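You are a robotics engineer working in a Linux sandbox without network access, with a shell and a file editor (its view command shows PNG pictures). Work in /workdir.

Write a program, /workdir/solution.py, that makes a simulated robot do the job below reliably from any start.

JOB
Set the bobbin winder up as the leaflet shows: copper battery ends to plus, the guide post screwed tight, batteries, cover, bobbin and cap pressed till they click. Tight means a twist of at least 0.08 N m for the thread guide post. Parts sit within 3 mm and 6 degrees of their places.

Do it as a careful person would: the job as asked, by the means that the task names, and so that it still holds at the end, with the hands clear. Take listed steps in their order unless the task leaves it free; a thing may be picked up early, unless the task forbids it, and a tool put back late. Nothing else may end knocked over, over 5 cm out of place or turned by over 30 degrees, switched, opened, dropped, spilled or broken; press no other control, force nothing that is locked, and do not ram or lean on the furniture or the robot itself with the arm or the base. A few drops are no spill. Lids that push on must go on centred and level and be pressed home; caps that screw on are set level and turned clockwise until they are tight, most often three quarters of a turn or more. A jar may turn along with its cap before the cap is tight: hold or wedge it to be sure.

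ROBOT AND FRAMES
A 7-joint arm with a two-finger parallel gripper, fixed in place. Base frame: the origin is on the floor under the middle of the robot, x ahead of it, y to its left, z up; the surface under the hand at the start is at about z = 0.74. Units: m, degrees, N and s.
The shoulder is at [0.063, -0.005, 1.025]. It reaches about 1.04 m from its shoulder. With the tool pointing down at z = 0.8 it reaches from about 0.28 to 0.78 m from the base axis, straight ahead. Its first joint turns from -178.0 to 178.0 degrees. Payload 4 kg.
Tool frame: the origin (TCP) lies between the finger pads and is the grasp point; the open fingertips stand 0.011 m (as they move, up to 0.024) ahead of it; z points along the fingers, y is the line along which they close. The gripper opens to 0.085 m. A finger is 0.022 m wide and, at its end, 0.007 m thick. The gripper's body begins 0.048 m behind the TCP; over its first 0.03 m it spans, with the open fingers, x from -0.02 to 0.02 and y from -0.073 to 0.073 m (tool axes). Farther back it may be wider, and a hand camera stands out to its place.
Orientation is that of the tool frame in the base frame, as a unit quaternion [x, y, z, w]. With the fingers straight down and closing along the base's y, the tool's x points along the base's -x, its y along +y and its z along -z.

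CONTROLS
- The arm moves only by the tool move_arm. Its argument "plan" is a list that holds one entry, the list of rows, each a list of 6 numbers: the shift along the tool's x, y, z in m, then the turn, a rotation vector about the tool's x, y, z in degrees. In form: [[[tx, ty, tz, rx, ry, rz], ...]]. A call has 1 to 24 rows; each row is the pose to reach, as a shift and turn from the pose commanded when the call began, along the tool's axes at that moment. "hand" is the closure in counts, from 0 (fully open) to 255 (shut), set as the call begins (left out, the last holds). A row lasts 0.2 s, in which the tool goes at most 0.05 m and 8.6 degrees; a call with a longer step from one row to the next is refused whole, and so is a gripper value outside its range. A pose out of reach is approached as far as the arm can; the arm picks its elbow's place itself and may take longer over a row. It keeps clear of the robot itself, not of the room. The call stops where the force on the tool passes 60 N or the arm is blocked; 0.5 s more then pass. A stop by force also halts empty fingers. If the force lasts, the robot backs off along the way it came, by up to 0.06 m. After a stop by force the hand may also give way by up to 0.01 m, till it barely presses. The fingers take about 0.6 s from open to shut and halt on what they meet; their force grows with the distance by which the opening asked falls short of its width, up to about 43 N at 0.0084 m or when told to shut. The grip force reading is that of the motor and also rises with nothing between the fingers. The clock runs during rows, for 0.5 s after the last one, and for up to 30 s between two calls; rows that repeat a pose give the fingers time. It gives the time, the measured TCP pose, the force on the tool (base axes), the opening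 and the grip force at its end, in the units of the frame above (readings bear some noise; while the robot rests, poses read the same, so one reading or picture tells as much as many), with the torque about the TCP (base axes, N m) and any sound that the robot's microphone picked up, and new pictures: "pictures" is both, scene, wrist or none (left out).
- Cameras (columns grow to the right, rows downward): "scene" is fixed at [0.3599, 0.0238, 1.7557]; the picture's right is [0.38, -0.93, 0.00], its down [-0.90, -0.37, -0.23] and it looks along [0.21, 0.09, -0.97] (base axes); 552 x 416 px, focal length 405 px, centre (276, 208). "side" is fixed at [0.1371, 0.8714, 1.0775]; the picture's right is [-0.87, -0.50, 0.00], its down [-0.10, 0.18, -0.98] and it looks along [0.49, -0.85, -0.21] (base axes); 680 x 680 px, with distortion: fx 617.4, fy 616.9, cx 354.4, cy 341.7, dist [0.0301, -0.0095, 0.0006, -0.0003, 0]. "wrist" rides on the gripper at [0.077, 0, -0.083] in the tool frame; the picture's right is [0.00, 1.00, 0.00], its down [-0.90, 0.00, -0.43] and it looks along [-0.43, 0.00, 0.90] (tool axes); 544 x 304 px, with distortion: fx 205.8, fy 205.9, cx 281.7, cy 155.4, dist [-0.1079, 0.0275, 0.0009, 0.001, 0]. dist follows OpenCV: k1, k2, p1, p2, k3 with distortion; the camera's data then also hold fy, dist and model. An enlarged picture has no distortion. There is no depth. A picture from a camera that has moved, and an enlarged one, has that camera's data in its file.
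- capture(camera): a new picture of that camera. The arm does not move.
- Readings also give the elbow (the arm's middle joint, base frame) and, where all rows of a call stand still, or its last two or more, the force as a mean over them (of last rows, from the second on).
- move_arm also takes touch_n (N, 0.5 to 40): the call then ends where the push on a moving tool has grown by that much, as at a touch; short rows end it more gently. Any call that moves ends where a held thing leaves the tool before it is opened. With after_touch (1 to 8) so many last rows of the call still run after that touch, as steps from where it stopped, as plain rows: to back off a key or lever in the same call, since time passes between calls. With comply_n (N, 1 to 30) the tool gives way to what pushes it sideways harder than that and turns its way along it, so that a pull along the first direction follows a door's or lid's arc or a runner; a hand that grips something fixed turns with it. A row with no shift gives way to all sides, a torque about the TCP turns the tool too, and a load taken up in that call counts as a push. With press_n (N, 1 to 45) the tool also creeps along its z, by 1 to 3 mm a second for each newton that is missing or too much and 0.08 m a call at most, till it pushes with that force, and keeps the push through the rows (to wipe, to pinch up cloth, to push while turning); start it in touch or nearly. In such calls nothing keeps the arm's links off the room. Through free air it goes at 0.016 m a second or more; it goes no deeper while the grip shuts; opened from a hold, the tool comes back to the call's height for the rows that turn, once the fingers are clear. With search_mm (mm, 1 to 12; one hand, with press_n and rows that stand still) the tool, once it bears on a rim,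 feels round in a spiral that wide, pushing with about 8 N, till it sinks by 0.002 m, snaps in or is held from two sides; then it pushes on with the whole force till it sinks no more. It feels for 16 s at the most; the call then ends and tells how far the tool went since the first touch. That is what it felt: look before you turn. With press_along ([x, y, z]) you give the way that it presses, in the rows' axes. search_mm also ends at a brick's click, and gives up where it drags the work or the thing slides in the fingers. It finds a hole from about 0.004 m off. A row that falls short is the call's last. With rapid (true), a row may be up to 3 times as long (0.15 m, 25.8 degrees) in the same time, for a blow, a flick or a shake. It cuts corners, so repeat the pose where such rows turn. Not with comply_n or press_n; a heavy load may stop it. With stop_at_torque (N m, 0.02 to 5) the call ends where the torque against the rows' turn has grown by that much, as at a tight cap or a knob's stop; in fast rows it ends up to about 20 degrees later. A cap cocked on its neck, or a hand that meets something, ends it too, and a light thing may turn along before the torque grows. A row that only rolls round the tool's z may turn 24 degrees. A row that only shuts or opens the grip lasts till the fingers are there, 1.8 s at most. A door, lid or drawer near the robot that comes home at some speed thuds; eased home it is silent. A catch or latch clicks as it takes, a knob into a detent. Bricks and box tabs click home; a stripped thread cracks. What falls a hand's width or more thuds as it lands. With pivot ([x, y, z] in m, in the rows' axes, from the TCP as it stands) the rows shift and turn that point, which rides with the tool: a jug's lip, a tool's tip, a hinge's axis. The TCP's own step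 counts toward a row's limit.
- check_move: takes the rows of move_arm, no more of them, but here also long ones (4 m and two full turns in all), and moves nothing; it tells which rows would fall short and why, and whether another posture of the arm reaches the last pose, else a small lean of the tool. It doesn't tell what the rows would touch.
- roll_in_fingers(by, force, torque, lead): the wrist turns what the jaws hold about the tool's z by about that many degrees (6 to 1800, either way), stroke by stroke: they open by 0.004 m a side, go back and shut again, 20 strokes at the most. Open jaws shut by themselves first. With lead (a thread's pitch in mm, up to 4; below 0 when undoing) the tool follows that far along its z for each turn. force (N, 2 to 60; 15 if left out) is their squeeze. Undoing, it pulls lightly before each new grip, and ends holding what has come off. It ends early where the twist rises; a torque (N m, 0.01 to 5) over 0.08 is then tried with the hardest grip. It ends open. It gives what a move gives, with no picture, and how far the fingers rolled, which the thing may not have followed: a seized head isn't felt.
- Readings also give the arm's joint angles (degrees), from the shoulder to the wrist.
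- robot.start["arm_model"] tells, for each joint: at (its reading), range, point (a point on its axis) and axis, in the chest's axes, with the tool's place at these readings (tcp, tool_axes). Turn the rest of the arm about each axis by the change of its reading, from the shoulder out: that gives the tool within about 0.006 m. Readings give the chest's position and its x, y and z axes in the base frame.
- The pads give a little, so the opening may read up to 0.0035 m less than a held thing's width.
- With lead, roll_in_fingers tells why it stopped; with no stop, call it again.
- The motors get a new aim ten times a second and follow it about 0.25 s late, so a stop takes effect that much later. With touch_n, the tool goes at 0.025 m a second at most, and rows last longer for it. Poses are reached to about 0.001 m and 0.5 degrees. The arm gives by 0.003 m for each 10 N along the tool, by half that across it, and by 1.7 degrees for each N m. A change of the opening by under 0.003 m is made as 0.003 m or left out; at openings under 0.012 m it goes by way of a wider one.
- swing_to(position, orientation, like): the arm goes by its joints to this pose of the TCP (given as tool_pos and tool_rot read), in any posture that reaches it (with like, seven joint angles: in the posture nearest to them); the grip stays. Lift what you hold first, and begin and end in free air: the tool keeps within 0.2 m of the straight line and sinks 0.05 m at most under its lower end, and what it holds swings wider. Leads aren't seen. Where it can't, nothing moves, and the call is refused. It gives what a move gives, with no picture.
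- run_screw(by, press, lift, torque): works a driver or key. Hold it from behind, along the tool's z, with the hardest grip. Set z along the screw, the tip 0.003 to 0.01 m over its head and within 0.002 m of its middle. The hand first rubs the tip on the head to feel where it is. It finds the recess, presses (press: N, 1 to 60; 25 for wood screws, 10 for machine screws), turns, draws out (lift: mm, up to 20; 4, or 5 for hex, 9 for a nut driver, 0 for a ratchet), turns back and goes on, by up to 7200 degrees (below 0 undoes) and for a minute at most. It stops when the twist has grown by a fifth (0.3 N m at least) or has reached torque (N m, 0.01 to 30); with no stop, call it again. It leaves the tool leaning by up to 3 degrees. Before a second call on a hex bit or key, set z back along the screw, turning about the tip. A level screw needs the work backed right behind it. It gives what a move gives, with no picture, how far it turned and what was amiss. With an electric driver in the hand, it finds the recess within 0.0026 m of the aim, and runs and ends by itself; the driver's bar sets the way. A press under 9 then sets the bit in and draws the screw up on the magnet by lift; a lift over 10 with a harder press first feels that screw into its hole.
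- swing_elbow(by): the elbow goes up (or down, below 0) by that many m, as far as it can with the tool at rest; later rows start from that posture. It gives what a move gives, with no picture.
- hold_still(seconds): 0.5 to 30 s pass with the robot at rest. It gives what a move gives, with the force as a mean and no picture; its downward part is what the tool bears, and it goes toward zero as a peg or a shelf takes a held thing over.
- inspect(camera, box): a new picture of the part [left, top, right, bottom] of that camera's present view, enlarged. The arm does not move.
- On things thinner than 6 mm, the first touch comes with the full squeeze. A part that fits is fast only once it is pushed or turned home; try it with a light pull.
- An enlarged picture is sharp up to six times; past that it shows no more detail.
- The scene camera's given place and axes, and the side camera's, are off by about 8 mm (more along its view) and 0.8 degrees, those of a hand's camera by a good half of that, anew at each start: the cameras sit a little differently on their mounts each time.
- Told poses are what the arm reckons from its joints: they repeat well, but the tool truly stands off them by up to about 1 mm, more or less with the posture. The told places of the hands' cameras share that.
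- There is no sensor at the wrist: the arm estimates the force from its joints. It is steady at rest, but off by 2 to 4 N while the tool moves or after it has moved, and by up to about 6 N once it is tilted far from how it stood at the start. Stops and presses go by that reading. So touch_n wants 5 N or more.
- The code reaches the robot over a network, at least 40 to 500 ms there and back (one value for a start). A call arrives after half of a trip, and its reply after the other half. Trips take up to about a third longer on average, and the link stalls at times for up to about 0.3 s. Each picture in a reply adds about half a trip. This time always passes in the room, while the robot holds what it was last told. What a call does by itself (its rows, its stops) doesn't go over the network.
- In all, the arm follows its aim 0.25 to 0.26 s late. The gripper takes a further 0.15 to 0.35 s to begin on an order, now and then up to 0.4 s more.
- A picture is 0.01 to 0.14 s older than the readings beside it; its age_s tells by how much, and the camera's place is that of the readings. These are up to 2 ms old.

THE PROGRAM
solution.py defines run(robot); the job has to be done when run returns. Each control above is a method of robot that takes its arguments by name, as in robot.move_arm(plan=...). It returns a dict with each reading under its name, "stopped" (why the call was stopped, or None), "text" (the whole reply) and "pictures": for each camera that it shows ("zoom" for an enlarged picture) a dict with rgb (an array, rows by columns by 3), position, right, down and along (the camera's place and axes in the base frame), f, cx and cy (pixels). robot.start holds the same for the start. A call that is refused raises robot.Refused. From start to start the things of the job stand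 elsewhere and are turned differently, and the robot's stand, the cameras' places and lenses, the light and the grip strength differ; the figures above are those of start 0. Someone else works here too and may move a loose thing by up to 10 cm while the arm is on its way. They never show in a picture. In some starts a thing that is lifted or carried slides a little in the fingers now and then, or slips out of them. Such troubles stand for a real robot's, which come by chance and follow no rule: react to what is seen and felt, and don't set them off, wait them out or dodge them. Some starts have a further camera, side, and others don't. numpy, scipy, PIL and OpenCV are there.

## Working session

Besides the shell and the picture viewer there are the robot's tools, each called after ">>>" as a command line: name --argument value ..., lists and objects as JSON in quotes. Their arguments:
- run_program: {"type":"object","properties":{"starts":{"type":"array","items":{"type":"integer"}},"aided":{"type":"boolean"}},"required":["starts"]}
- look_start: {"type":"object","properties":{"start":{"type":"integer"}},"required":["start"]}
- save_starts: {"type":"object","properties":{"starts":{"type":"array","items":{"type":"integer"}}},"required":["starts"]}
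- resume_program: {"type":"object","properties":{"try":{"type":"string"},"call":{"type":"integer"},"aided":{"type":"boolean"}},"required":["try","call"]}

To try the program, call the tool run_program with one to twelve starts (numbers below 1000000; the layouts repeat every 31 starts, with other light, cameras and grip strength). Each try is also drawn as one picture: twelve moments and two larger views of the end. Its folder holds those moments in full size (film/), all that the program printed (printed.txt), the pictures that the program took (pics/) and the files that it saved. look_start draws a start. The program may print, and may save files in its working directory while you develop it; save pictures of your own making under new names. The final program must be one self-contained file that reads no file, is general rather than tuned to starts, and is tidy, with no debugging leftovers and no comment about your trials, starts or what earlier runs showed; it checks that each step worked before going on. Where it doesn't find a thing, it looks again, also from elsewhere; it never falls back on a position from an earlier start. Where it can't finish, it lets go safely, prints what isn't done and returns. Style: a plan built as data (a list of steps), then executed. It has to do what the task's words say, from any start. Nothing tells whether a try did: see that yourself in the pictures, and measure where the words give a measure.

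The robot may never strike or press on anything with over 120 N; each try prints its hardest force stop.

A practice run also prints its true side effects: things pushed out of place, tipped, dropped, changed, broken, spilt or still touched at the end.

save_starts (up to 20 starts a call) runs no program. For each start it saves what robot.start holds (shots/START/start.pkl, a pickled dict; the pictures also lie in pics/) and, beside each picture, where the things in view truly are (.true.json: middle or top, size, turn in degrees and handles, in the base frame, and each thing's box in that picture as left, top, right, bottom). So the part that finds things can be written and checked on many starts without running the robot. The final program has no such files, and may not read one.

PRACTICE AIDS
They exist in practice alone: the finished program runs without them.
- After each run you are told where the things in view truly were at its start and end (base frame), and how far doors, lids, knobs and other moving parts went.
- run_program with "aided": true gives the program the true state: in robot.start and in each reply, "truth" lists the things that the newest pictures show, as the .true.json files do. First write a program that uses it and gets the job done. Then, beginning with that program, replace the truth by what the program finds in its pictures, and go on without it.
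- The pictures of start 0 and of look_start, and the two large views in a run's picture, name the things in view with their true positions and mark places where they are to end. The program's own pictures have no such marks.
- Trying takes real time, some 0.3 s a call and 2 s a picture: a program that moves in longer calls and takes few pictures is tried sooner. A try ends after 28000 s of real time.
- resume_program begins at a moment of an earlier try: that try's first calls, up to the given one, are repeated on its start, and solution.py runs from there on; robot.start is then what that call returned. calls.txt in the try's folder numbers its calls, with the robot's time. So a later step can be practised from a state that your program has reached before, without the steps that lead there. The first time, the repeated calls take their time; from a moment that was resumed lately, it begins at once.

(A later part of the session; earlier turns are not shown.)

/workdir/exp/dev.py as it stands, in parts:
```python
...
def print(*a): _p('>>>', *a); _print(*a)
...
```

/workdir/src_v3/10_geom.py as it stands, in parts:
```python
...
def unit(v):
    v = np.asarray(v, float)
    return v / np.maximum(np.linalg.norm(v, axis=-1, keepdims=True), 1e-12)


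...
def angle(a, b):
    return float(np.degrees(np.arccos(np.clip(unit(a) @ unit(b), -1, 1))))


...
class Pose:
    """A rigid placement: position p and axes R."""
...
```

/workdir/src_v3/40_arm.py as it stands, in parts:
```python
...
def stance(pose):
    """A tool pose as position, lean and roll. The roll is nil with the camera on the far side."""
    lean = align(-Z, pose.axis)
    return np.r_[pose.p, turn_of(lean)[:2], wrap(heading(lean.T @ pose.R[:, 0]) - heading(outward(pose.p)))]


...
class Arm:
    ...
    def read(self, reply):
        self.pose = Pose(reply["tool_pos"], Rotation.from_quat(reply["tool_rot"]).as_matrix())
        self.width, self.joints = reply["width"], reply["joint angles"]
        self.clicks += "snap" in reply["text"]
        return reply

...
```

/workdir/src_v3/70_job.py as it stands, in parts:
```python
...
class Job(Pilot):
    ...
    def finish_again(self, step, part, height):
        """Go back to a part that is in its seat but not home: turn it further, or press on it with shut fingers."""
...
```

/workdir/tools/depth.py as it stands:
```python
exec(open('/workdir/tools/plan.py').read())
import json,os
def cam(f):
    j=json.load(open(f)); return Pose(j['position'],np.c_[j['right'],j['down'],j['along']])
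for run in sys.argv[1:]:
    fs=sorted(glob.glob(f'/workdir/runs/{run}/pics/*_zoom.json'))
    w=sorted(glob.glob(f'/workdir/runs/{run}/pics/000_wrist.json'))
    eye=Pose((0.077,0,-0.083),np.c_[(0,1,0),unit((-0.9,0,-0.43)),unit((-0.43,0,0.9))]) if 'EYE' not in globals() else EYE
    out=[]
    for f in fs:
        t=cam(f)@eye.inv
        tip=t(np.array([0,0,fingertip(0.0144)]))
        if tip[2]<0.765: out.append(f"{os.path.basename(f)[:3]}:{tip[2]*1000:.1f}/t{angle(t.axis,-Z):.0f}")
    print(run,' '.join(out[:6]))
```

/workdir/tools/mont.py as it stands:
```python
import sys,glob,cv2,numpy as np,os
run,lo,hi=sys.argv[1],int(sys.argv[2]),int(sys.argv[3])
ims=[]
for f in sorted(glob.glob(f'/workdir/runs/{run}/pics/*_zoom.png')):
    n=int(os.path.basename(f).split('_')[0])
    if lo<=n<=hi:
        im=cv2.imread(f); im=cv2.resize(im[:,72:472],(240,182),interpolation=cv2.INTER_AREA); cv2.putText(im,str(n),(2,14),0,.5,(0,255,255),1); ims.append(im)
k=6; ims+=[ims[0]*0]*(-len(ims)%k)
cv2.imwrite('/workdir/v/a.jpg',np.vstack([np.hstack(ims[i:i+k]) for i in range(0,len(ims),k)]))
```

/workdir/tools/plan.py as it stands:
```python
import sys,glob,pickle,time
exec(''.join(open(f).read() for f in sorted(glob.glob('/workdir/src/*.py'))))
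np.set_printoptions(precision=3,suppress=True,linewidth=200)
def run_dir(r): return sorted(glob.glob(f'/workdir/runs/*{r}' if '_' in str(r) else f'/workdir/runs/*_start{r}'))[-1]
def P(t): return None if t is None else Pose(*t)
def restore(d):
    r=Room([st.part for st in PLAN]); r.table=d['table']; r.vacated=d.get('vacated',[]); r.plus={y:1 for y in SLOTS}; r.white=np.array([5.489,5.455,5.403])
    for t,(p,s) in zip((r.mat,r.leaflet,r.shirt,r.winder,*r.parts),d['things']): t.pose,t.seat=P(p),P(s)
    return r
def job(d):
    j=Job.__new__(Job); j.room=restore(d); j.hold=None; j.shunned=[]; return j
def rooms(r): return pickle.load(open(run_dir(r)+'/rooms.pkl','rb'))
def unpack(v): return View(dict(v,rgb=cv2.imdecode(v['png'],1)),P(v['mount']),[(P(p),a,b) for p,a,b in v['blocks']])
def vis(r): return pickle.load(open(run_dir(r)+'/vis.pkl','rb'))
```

View /workdir/v/a.jpg

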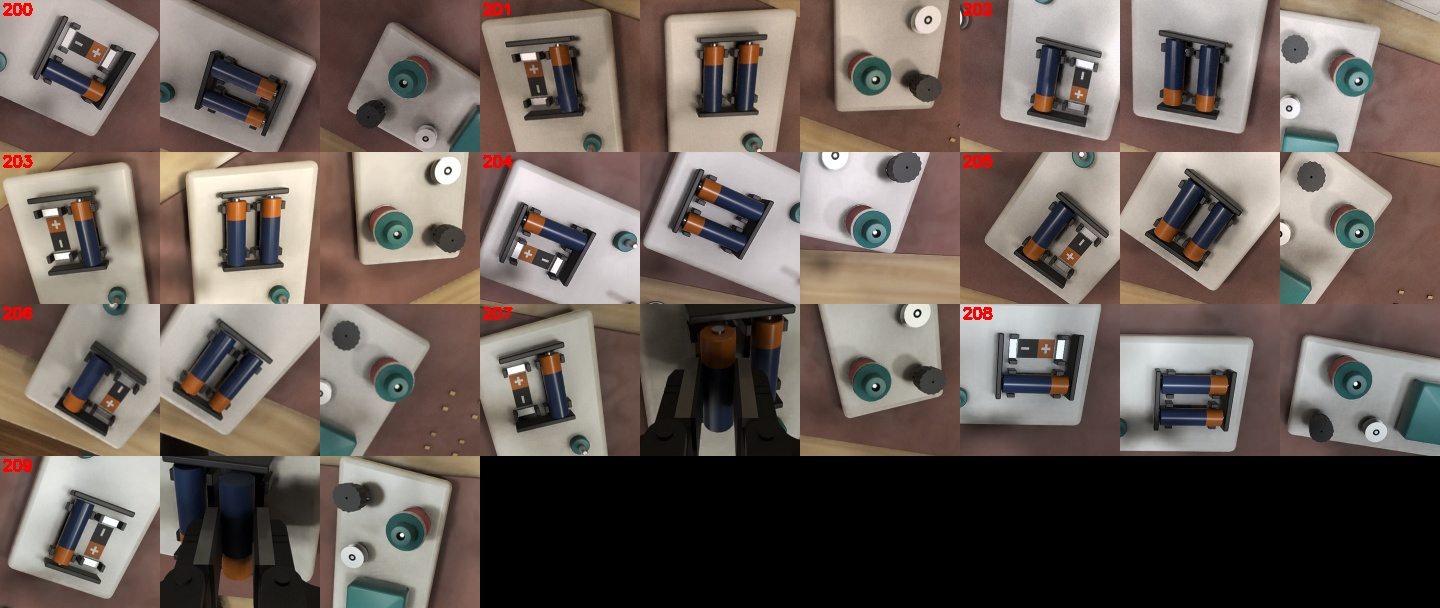

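>>> run_program --starts '[210,211,212,213,214,215,216,217,218,219,220]'

```text
start 210: the program ran to its end; ended at 480 s after 261 calls; force stops 0; side effects: none; picture: runs/031_start210/film.png
truly, at the start (base frame, m): bobbin winder middle [0.669, 0.074, 0.791], turned 158.0 degrees; winding spool middle [0.482, 0.164, 0.761], turned 132.0 degrees; battery middle [0.574, -0.065, 0.756], turned -89.0 degrees; battery middle [0.624, -0.064, 0.756], turned -89.0 degrees; battery cover middle [0.766, -0.101, 0.761], turned -147.0 degrees; thread guide post middle [0.466, 0.018, 0.751], turned -99.0 degrees; empty bobbin middle [0.706, 0.29, 0.755], turned 148.0 degrees; spool cap middle [0.74, 0.469, 0.748], turned -77.0 degrees; bobbin winder board middle [0.645, 0.126, 0.746], turned -89.0 degrees
truly, at the end (base frame, m): bobbin winder middle [0.67, 0.074, 0.791], turned 158.0 degrees; winding spool middle [0.71, 0.031, 0.8], turned 116.0 degrees; battery middle [0.62, 0.078, 0.791], turned 157.0 degrees; battery middle [0.63, 0.102, 0.791], turned 158.0 degrees; battery cover middle [0.625, 0.09, 0.791], turned 158.0 degrees; thread guide post middle [0.741, 0.073, 0.798], turned 120.0 degrees; empty bobbin middle [0.69, 0.091, 0.793], turned 136.0 degrees; spool cap middle [0.709, 0.032, 0.83], turned -103.0 degrees; bobbin winder board middle [0.646, 0.126, 0.746], turned -89.0 degrees; bobbin winder leaflet middle [0.913, 0.26, 0.873], turned -90.0 degrees
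All steps are done.

start 211: the program ran to its end; ended at 452 s after 259 calls; force stops 0; side effects: none; picture: runs/031_start211/film.png
truly, at the start (base frame, m): bobbin winder middle [0.617, 0.07, 0.791], turned -90.0 degrees; winding spool middle [0.475, -0.032, 0.761], turned -166.0 degrees; battery middle [0.563, -0.12, 0.756], turned -90.0 degrees; battery middle [0.613, -0.12, 0.756], turned -90.0 degrees; battery cover middle [0.698, -0.193, 0.761], turned -132.0 degrees; thread guide post middle [0.703, 0.162, 0.76], turned -79.0 degrees; empty bobbin middle [0.791, 0.038, 0.746], turned 178.0 degrees; spool cap middle [0.687, 0.223, 0.757], turned -114.0 degrees; bobbin winder board middle [0.637, 0.07, 0.746], turned -90.0 degrees
truly, at the end (base frame, m): bobbin winder middle [0.618, 0.07, 0.791], turned -90.0 degrees; winding spool middle [0.642, 0.122, 0.8], turned -150.0 degrees; battery middle [0.607, 0.022, 0.79], turned -90.0 degrees; battery middle [0.633, 0.022, 0.79], turned -90.0 degrees; battery cover middle [0.62, 0.022, 0.791], turned -90.0 degrees; thread guide post middle [0.591, 0.136, 0.798], turned -113.0 degrees; empty bobbin middle [0.594, 0.082, 0.793], turned 135.0 degrees; spool cap middle [0.641, 0.122, 0.83], turned -119.0 degrees; bobbin winder board middle [0.637, 0.07, 0.746], turned -90.0 degrees; bobbin winder leaflet middle [0.928, 0.191, 0.873], turned -86.0 degrees
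All steps are done.

start 212: the program ran to its end; ended at 465 s after 267 calls; force stops 0; side effects: none; picture: runs/031_start212/film.png
truly, at the start (base frame, m): bobbin winder middle [0.619, 0.181, 0.791], turned 121.0 degrees; winding spool middle [0.741, 0.181, 0.77], turned -46.0 degrees; battery middle [0.595, -0.047, 0.756], turned -87.0 degrees; battery middle [0.645, -0.044, 0.756], turned -87.0 degrees; battery cover middle [0.767, -0.095, 0.761], turned -161.0 degrees; thread guide post middle [0.531, 0.421, 0.754], turned 124.0 degrees; empty bobbin middle [0.487, 0.183, 0.746], turned -38.0 degrees; spool cap middle [0.479, 0.412, 0.748], turned 123.0 degrees
truly, at the end (base frame, m): bobbin winder middle [0.619, 0.182, 0.791], turned 120.0 degrees; winding spool middle [0.624, 0.125, 0.8], turned -41.0 degrees; battery middle [0.582, 0.215, 0.791], turned 121.0 degrees; battery middle [0.604, 0.228, 0.79], turned 120.0 degrees; battery cover middle [0.593, 0.222, 0.791], turned 121.0 degrees; thread guide post middle [0.674, 0.138, 0.798], turned 152.0 degrees; empty bobbin middle [0.645, 0.183, 0.793], turned -84.0 degrees; spool cap middle [0.624, 0.125, 0.83], turned 84.0 degrees; bobbin winder board middle [0.659, 0.147, 0.746], turned -87.0 degrees; bobbin winder leaflet middle [0.912, 0.316, 0.873], turned -90.0 degrees
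All steps are done.

start 213: the program ran to its end; ended at 571 s after 298 calls; force stops 0; side effects: none; picture: runs/031_start213/film.png
truly, at the start (base frame, m): bobbin winder middle [0.617, 0.167, 0.791], turned -110.0 degrees; winding spool middle [0.432, 0.336, 0.761], turned 172.0 degrees; battery middle [0.522, -0.039, 0.756], turned -92.0 degrees; battery middle [0.572, -0.04, 0.756], turned -92.0 degrees; battery cover middle [0.607, -0.136, 0.759], turned 106.0 degrees; thread guide post middle [0.657, 0.024, 0.76], turned -89.0 degrees; empty bobbin middle [0.696, 0.379, 0.755], turned 0.0 degrees; spool cap middle [0.433, 0.226, 0.748], turned 120.0 degrees
truly, at the end (base frame, m): bobbin winder middle [0.617, 0.168, 0.791], turned -110.0 degrees; winding spool middle [0.657, 0.209, 0.8], turned 142.0 degrees; battery middle [0.615, 0.118, 0.79], turned -110.0 degrees; battery middle [0.591, 0.127, 0.79], turned -110.0 degrees; battery cover middle [0.603, 0.122, 0.791], turned -110.0 degrees; thread guide post middle [0.615, 0.239, 0.798], turned -82.0 degrees; empty bobbin middle [0.599, 0.188, 0.793], turned 35.0 degrees; spool cap middle [0.657, 0.209, 0.83], turned 99.0 degrees; bobbin winder board middle [0.602, 0.149, 0.746], turned -92.0 degrees; bobbin winder leaflet middle [0.862, 0.264, 0.873], turned -94.0 degrees
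All steps are done.

start 214: the program ran to its end; ended at 652 s after 316 calls; force stops 0; side effects: none; picture: runs/031_start214/film.png
truly, at the start (base frame, m): bobbin winder middle [0.567, 0.164, 0.791], turned -86.0 degrees; winding spool middle [0.648, 0.231, 0.77], turned 168.0 degrees; battery middle [0.525, -0.029, 0.756], turned -86.0 degrees; battery middle [0.575, -0.026, 0.756], turned -86.0 degrees; battery cover middle [0.663, -0.055, 0.761], turned 96.0 degrees; thread guide post middle [0.687, 0.057, 0.76], turned 2.0 degrees; empty bobbin middle [0.712, 0.202, 0.751], turned 174.0 degrees; spool cap middle [0.479, 0.174, 0.757], turned 147.0 degrees; bobbin winder board middle [0.587, 0.165, 0.746], turned -86.0 degrees; bobbin winder leaflet middle [0.842, 0.291, 0.873], turned -89.0 degrees
truly, at the end (base frame, m): bobbin winder middle [0.567, 0.164, 0.791], turned -86.0 degrees; winding spool middle [0.587, 0.217, 0.8], turned 167.0 degrees; battery middle [0.585, 0.118, 0.79], turned -86.0 degrees; battery middle [0.559, 0.116, 0.79], turned -85.0 degrees; battery cover middle [0.572, 0.117, 0.791], turned -86.0 degrees; thread guide post middle [0.536, 0.228, 0.798], turned 58.0 degrees; empty bobbin middle [0.542, 0.175, 0.793], turned -46.0 degrees; spool cap middle [0.587, 0.218, 0.83], turned 134.0 degrees; bobbin winder board middle [0.587, 0.165, 0.746], turned -86.0 degrees; bobbin winder leaflet middle [0.842, 0.291, 0.873], turned -89.0 degrees
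All steps are done.

start 215: the program ran to its end; ended at 808 s after 729 calls; force stops 0; side effects: bw cell1 is still touched; picture: runs/031_start215/film.png
truly, at the start (base frame, m): bobbin winder middle [0.731, 0.159, 0.791], turned -164.0 degrees; winding spool middle [0.54, 0.21, 0.755], turned -87.0 degrees; battery middle [0.636, -0.04, 0.756], turned -90.0 degrees; battery middle [0.686, -0.04, 0.756], turned -90.0 degrees; battery cover middle [0.532, -0.082, 0.752], turned 28.0 degrees; thread guide post middle [0.545, 0.32, 0.751], turned -64.0 degrees; empty bobbin middle [0.532, 0.385, 0.746], turned -158.0 degrees; spool cap middle [0.784, 0.315, 0.757], turned 115.0 degrees; bobbin winder board middle [0.71, 0.15, 0.746], turned -90.0 degrees
truly, at the end (base frame, m): bobbin winder middle [0.731, 0.159, 0.791], turned -164.0 degrees; winding spool middle [0.54, 0.21, 0.755], turned -87.0 degrees; battery middle [0.695, 0.16, 0.796], turned 22.0 degrees; battery middle [0.64, 0.146, 0.856], turned -163.0 degrees; battery cover middle [0.532, -0.082, 0.752], turned 28.0 degrees; thread guide post middle [0.545, 0.32, 0.751], turned -64.0 degrees; empty bobbin middle [0.532, 0.385, 0.746], turned -158.0 degrees; spool cap middle [0.784, 0.315, 0.757], turned 115.0 degrees; bobbin winder board middle [0.71, 0.15, 0.746], turned -90.0 degrees; bobbin winder leaflet middle [0.975, 0.282, 0.873], turned -93.0 degrees
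press the first battery in, copper end to plus: the part has slipped out of the fingers
press the first battery in, copper end to plus: the battery was not gripped as planned
press the first battery in, copper end to plus: the battery is not on its seat
press the first battery in, copper end to plus: the battery was not found
press the first battery in, copper end to plus: the battery was not found
press the first battery in, copper end to plus: the battery was not found
press the first battery in, copper end to plus: a pose was out of reach
press the first battery in, copper end to plus: there is no room to set the battery down
take the hand away: there is no room to set the battery down
take the hand away: there is no room to set the battery down
take the hand away: there is no room to set the battery down
take the hand away: there is no room to set the battery down
Not done: press the first battery in, copper end to plus; press the second battery in, copper end to plus; press the cover on; screw the guide post tight; press the bobbin on its spindle; put the spool on its pin; press the cap on

start 216: the program ran to its end; ended at 568 s after 292 calls; force stops 0; side effects: none; picture: runs/031_start216/film.png
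truly, at the start (base frame, m): bobbin winder middle [0.692, 0.236, 0.791], turned 77.0 degrees; winding spool middle [0.57, 0.422, 0.77], turned -13.0 degrees; battery middle [0.563, 0.03, 0.756], turned -90.0 degrees; battery middle [0.613, 0.03, 0.756], turned -90.0 degrees; battery cover middle [0.723, -0.032, 0.761], turned 31.0 degrees; thread guide post middle [0.542, 0.327, 0.76], turned 4.0 degrees; empty bobbin middle [0.542, 0.27, 0.755], turned 40.0 degrees; spool cap middle [0.495, 0.409, 0.748], turned 100.0 degrees
truly, at the end (base frame, m): bobbin winder middle [0.692, 0.238, 0.791], turned 77.0 degrees; winding spool middle [0.657, 0.193, 0.8], turned -30.0 degrees; battery middle [0.714, 0.282, 0.79], turned 77.0 degrees; battery middle [0.689, 0.288, 0.791], turned 77.0 degrees; battery cover middle [0.701, 0.285, 0.791], turned 77.0 degrees; thread guide post middle [0.703, 0.167, 0.798], turned -93.0 degrees; empty bobbin middle [0.713, 0.22, 0.793], turned 64.0 degrees; spool cap middle [0.657, 0.192, 0.83], turned 115.0 degrees; bobbin winder board middle [0.637, 0.221, 0.746], turned -90.0 degrees; bobbin winder leaflet middle [0.899, 0.369, 0.873], turned -87.0 degrees
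screw the guide post tight: the arm could not swing round
screw the guide post tight: the arm could not swing round
screw the guide post tight: the arm could not swing round
screw the guide post tight: the arm could not swing round
All steps are done.

start 217: the program ran to its end; ended at 521 s after 277 calls; force stops 0; side effects: none; picture: runs/031_start217/film.png
truly, at the start (base frame, m): bobbin winder middle [0.651, 0.1, 0.791], turned 93.0 degrees; winding spool middle [0.482, 0.33, 0.761], turned -88.0 degrees; battery middle [0.563, -0.07, 0.756], turned -90.0 degrees; battery middle [0.613, -0.07, 0.756], turned -90.0 degrees; battery cover middle [0.479, 0.0, 0.752], turned 8.0 degrees; thread guide post middle [0.523, 0.211, 0.76], turned 43.0 degrees; empty bobbin middle [0.792, 0.28, 0.746], turned -134.0 degrees; spool cap middle [0.489, 0.146, 0.748], turned -125.0 degrees
truly, at the end (base frame, m): bobbin winder middle [0.651, 0.1, 0.791], turned 92.0 degrees; winding spool middle [0.629, 0.047, 0.8], turned -125.0 degrees; battery middle [0.66, 0.149, 0.79], turned 93.0 degrees; battery middle [0.635, 0.147, 0.791], turned 92.0 degrees; battery cover middle [0.647, 0.148, 0.791], turned 92.0 degrees; thread guide post middle [0.68, 0.035, 0.798], turned 53.0 degrees; empty bobbin middle [0.676, 0.089, 0.793], turned 143.0 degrees; spool cap middle [0.63, 0.047, 0.83], turned -154.0 degrees; bobbin winder board middle [0.637, 0.12, 0.746], turned -90.0 degrees; bobbin winder leaflet middle [0.929, 0.212, 0.873], turned -93.0 degrees
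press the cap on: the cap is no longer where it was
All steps are done.

start 218: the program ran to its end; ended at 740 s after 317 calls; force stops 0; side effects: none; picture: runs/031_start218/film.png
truly, at the start (base frame, m): bobbin winder middle [0.667, 0.17, 0.791], turned -90.0 degrees; winding spool middle [0.823, 0.307, 0.761], turned -1.0 degrees; battery middle [0.613, -0.02, 0.756], turned -90.0 degrees; battery middle [0.663, -0.02, 0.756], turned -90.0 degrees; battery cover middle [0.538, -0.009, 0.757], turned 110.0 degrees; thread guide post middle [0.53, 0.131, 0.751], turned 94.0 degrees; empty bobbin middle [0.527, 0.322, 0.746], turned -79.0 degrees; spool cap middle [0.571, 0.221, 0.757], turned 104.0 degrees; bobbin winder board middle [0.687, 0.17, 0.746], turned -90.0 degrees
truly, at the end (base frame, m): bobbin winder middle [0.667, 0.171, 0.791], turned -90.0 degrees; winding spool middle [0.69, 0.224, 0.8], turned 4.0 degrees; battery middle [0.656, 0.123, 0.79], turned -89.0 degrees; battery middle [0.682, 0.123, 0.79], turned -89.0 degrees; battery cover middle [0.669, 0.123, 0.791], turned -90.0 degrees; thread guide post middle [0.64, 0.237, 0.798], turned 141.0 degrees; empty bobbin middle [0.643, 0.183, 0.793], turned -32.0 degrees; spool cap middle [0.691, 0.223, 0.83], turned 84.0 degrees; bobbin winder board middle [0.687, 0.17, 0.746], turned -90.0 degrees; bobbin winder leaflet middle [0.958, 0.289, 0.873], turned -89.0 degrees
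All steps are done.

start 219: the program ran to its end; ended at 538 s after 299 calls; force stops 0; side effects: none; picture: runs/031_start219/film.png
truly, at the start (base frame, m): bobbin winder middle [0.582, 0.267, 0.791], turned 121.0 degrees; winding spool middle [0.656, 0.516, 0.77], turned -142.0 degrees; battery middle [0.463, 0.091, 0.756], turned -93.0 degrees; battery middle [0.513, 0.088, 0.756], turned -93.0 degrees; battery cover middle [0.383, 0.09, 0.757], turned -164.0 degrees; thread guide post middle [0.416, 0.462, 0.751], turned -124.0 degrees; empty bobbin middle [0.453, 0.307, 0.755], turned -35.0 degrees; spool cap middle [0.409, 0.591, 0.748], turned -81.0 degrees; teal t-shirt middle [0.747, -0.171, 0.768], its own corners (two of the hem, then the upper outer ends) [[0.684, -0.153, 0.742], [0.713, -0.24, 0.742], [0.743, -0.267, 0.741], [0.703, -0.088, 0.741]], the middle of its top edge [0.847, -0.192, 0.742], 20% lying open; bobbin winder board middle [0.547, 0.276, 0.746], turned -93.0 degrees
truly, at the end (base frame, m): bobbin winder middle [0.582, 0.267, 0.791], turned 121.0 degrees; winding spool middle [0.589, 0.21, 0.8], turned -167.0 degrees; battery middle [0.545, 0.301, 0.79], turned 120.0 degrees; battery middle [0.567, 0.314, 0.79], turned 121.0 degrees; battery cover middle [0.556, 0.307, 0.791], turned -59.0 degrees; thread guide post middle [0.639, 0.224, 0.798], turned -22.0 degrees; empty bobbin middle [0.609, 0.269, 0.793], turned -86.0 degrees; spool cap middle [0.589, 0.21, 0.83], turned -143.0 degrees; bobbin winder board middle [0.548, 0.276, 0.746], turned -93.0 degrees; bobbin winder leaflet middle [0.822, 0.382, 0.873], turned -98.0 degrees
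put the spool on its pin: the spool was not gripped as planned
All steps are done.

start 220: the program ran to its end; ended at 666 s after 391 calls; force stops 0; side effects: none; picture: runs/031_start220/film.png
truly, at the start (base frame, m): bobbin winder middle [0.55, 0.086, 0.791], turned 50.0 degrees; winding spool middle [0.533, 0.383, 0.755], turned -10.0 degrees; battery middle [0.513, -0.12, 0.756], turned -90.0 degrees; battery middle [0.563, -0.12, 0.756], turned -90.0 degrees; battery cover middle [0.444, -0.119, 0.758], turned -33.0 degrees; thread guide post middle [0.497, 0.245, 0.76], turned -177.0 degrees; empty bobbin middle [0.717, 0.271, 0.75], turned -114.0 degrees; spool cap middle [0.73, 0.14, 0.748], turned -18.0 degrees
truly, at the end (base frame, m): bobbin winder middle [0.55, 0.086, 0.791], turned 50.0 degrees; winding spool middle [0.498, 0.063, 0.8], turned -148.0 degrees; battery middle [0.569, 0.133, 0.79], turned 50.0 degrees; battery middle [0.589, 0.116, 0.79], turned 50.0 degrees; battery cover middle [0.579, 0.124, 0.791], turned 50.0 degrees; thread guide post middle [0.527, 0.019, 0.798], turned -130.0 degrees; empty bobbin middle [0.56, 0.062, 0.793], turned -14.0 degrees; spool cap middle [0.498, 0.062, 0.83], turned -32.0 degrees; bobbin winder board middle [0.587, 0.07, 0.746], turned -90.0 degrees
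All steps are done.
```

```bash
cd /workdir && python3 - <<'E'
exec(open('/workdir/tools/depth.py').read().split("for run in")[0])
eye=Pose((0.077,0,-0.083),np.c_[(0,1,0),unit((-0.9,0,-0.43)),unit((-0.43,0,0.9))])
fs=sorted(glob.glob('/workdir/runs/031_start215/pics/*_zoom.json')); print(len(fs))
for f in fs:
    t=cam(f)@eye.inv
    if t.p[2]<0.87: print(os.path.basename(f)[:3],(t.p*1000).round(),round(angle(t.axis,-Z)),round(stance(t)[5]),end=' | ')
E
python3 tools/mont.py 031_start215 66 165
```

```text
535
070 [636. -39. 827.] 0 94 | 075 [636. -38. 776.] 0 94 | 090 [632. -46. 826.] 0 95 | 105 [635. -74. 827.] 0 -82 | 109 [635. -75. 777.] 0 -82 | 113 [680. 157. 850.] 0 2 | 114 [680. 157. 850.] 0 2 | 119 [681. 156. 822.] 0 3 | 123 [682. 156. 820.] 3 3 | 128 [681. 156. 823.] 4 3 | 132 [681. 157. 819.] 4 2 | 137 [682. 155. 822.] 3 3 | 486 [467. -24. 868.] 2 -6 | 488 [ 451. -113.  868.] 2 6 | 761 [685. -38. 827.] 0 94 | 765 [685. -39. 777.] 0 94 | 768 [680. 157. 850.] 0 2 | 769 [680. 157. 850.] 0 2 | 773 [681. 157. 821.] 1 2 | 778 [688. 159. 827.] 15 2 | 
```

View /workdir/v/a.jpg

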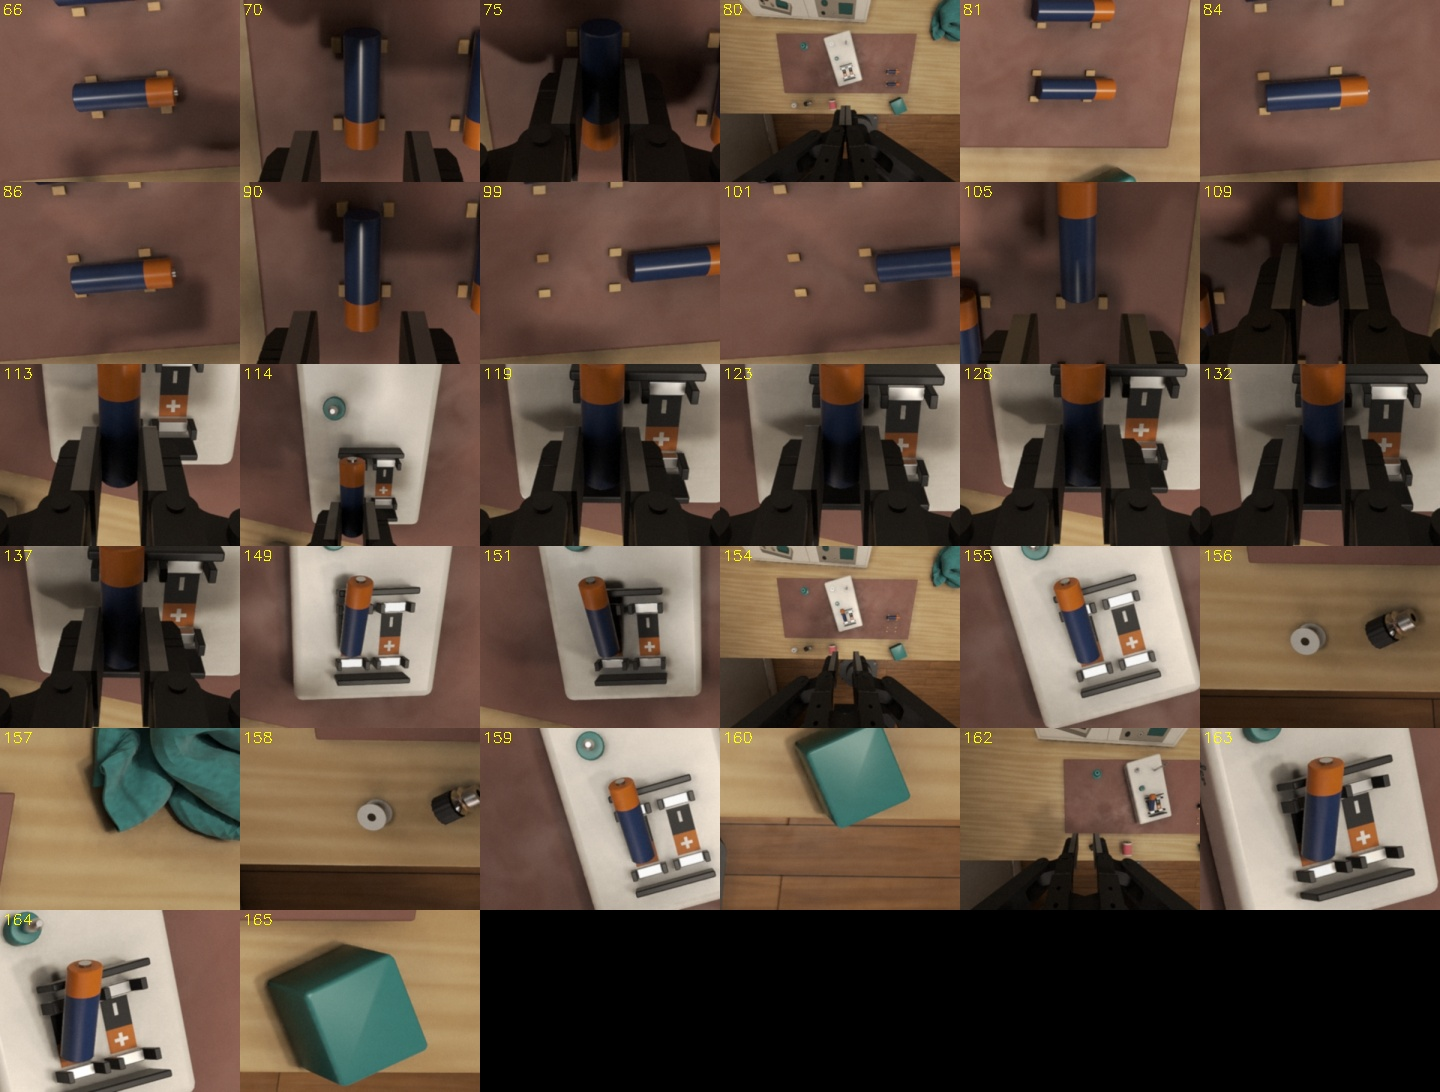

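```bash
cd /workdir && for f in runs/0{16,18,19,20,22,23,28,29}_*/dev.txt runs/024_start{87,88,90,91}/dev.txt; do [ -f $f ] && grep -B2 "slipped out" $f | grep -v "^--" | grep -v ">>>" | grep -v '!!' | tail -n +1 | cut -c1-60 | tr '\n' '|' | sed "s#^.#$(echo $f | cut -d/ -f2) &#; s/|$/\n/"; done 2>/dev/null | cut -c1-200; python3 - <<'E'
import glob,re
for r in sorted(glob.glob('/workdir/runs/0[12][0-9]_*/dev.txt')):
    t=open(r).read()
    if 'finish_again' in t and not re.search('02[5-8]_',r): print(r, re.findall(r'.*finish_again.*',t)[:3])
E
```

```text
019_start70 419#225 pick 0.73 d(-0.7 -0.1 1.2) -0.3 w32.0 
019_start73 265#197 confirm post True 0.80 (0.1 0.6 -0.0) 0.2 |531#323 confirm cap True 0.89 (0.1 0.1 -0.0) -1.1 
020_start76 160#119 pick 0.81 d(0.5 1.0 -0.1) -1.3 w55.3 |220#163 pick 0.70 d(1.1 -0.3 -1.4) 2.9 w22.0 |275#199 pick 0.76 d(-0.2 0.5 -0.1) -3.4 w22.0 |474#285 pick 0.93 d(0.3 0.7 0.1) -0.1 w31.5 
023_start82 212#158 check_hold 0.43 d(0.4 0.1 -1.2) -3.1 w0.0 
029_start110 180#106 confirm cover True 0.57 (1.6 -0.2 0.0) -1.1 
024_start87 103#74 pick 0.97 d(0.6 -0.4 -1.0) 0.3 w14.3 |104#75 DROP battery (572 -97 810)|167#115 confirm battery True 0.89 (0.1 -0.1 0.0) -0.0 |174#120 DROP battery (614 -120 769)|254#173 line_up (6
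```

```bash
cd /workdir && for f in 019_start70 019_start73 020_start76 023_start82; do grep -B4 -A2 "slipped out" runs/$f/dev.txt | grep -E "way_for|!!|seek|slipped" | sed 's/the held thing left the tool; the commanded pose is now the measured one/LEFT/; s/ q (.*//; s/err.*//' | cut -c1-110; done
```

```text
406#217 way_for spool via mat (444 317 768) t40 r-26 slant50 w31/42 
423#226 !! move_arm ['stopped in row 14: the held thing left the tool; the commanded pose is now the measured 
423#226 >>> put the spool on its pin: the part has slipped out of the fingers
428#230 seek spool 80 (489 303 770) t0 az4 
255#193 way_for post via mat (581 39 777) t40 r51 slant50 w22/33 
273#202 !! move_arm ['stopped in row 5: LEFT'] w 0.0
273#202 >>> screw the guide post tight: the part has slipped out of the fingers
278#206 seek post 80 (590 46 760) t82 az-122 
526#320 way_for cap direct (533 169 779) t0 r0 slant0 w16/27 
538#328 !! move_arm ['stopped in row 4: LEFT'] w 0.0
538#328 >>> press the cap on: the part has slipped out of the fingers
542#332 seek cap 85 (533 169 757) t0 az11 
148#111 way_for cover direct (635 249 777) t0 r56 slant0 w55/66 
161#120 !! move_arm ['stopped in row 4: LEFT'] w 0.0329
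161#120 >>> press the cover on: the part has slipped out of the fingers
165#124 seek cover 96 (607 237 762) t0 az82 
206#155 way_for post via mat (367 43 768) t35 r-87 slant55 w22/33 
224#164 !! move_arm ['stopped in row 18: the held thing left the tool; the commanded pose is now the measured 
224#164 >>> screw the guide post tight: the part has slipped out of the fingers
229#168 seek post 82 (546 121 761) t90 az-1 
266#191 way_for post direct (611 98 792) t0 r4 slant0 w22/33 
278#200 !! move_arm ['stopped in row 13: the held thing left the tool; the commanded pose is now the measured 
278#200 >>> screw the guide post tight: the part has slipped out of the fingers
282#204 seek post 80 (503 292 796) t0 az-1 
464#277 way_for spool direct (378 386 787) t0 r-1 slant0 w31/42 
476#286 !! move_arm ['stopped in row 5: LEFT'] w 0.0161
476#286 >>> put the spool on its pin: the part has slipped out of the fingers
479#290 seek spool 71 (367 330 757) t90 az140 
213#159 !! move_arm ['stopped in row 1: LEFT'] w 0.0
213#159 >>> screw the guide post tight: the part has slipped out of the fingers
220#164 seek post 85 (638 94 761) t90 az74 
```

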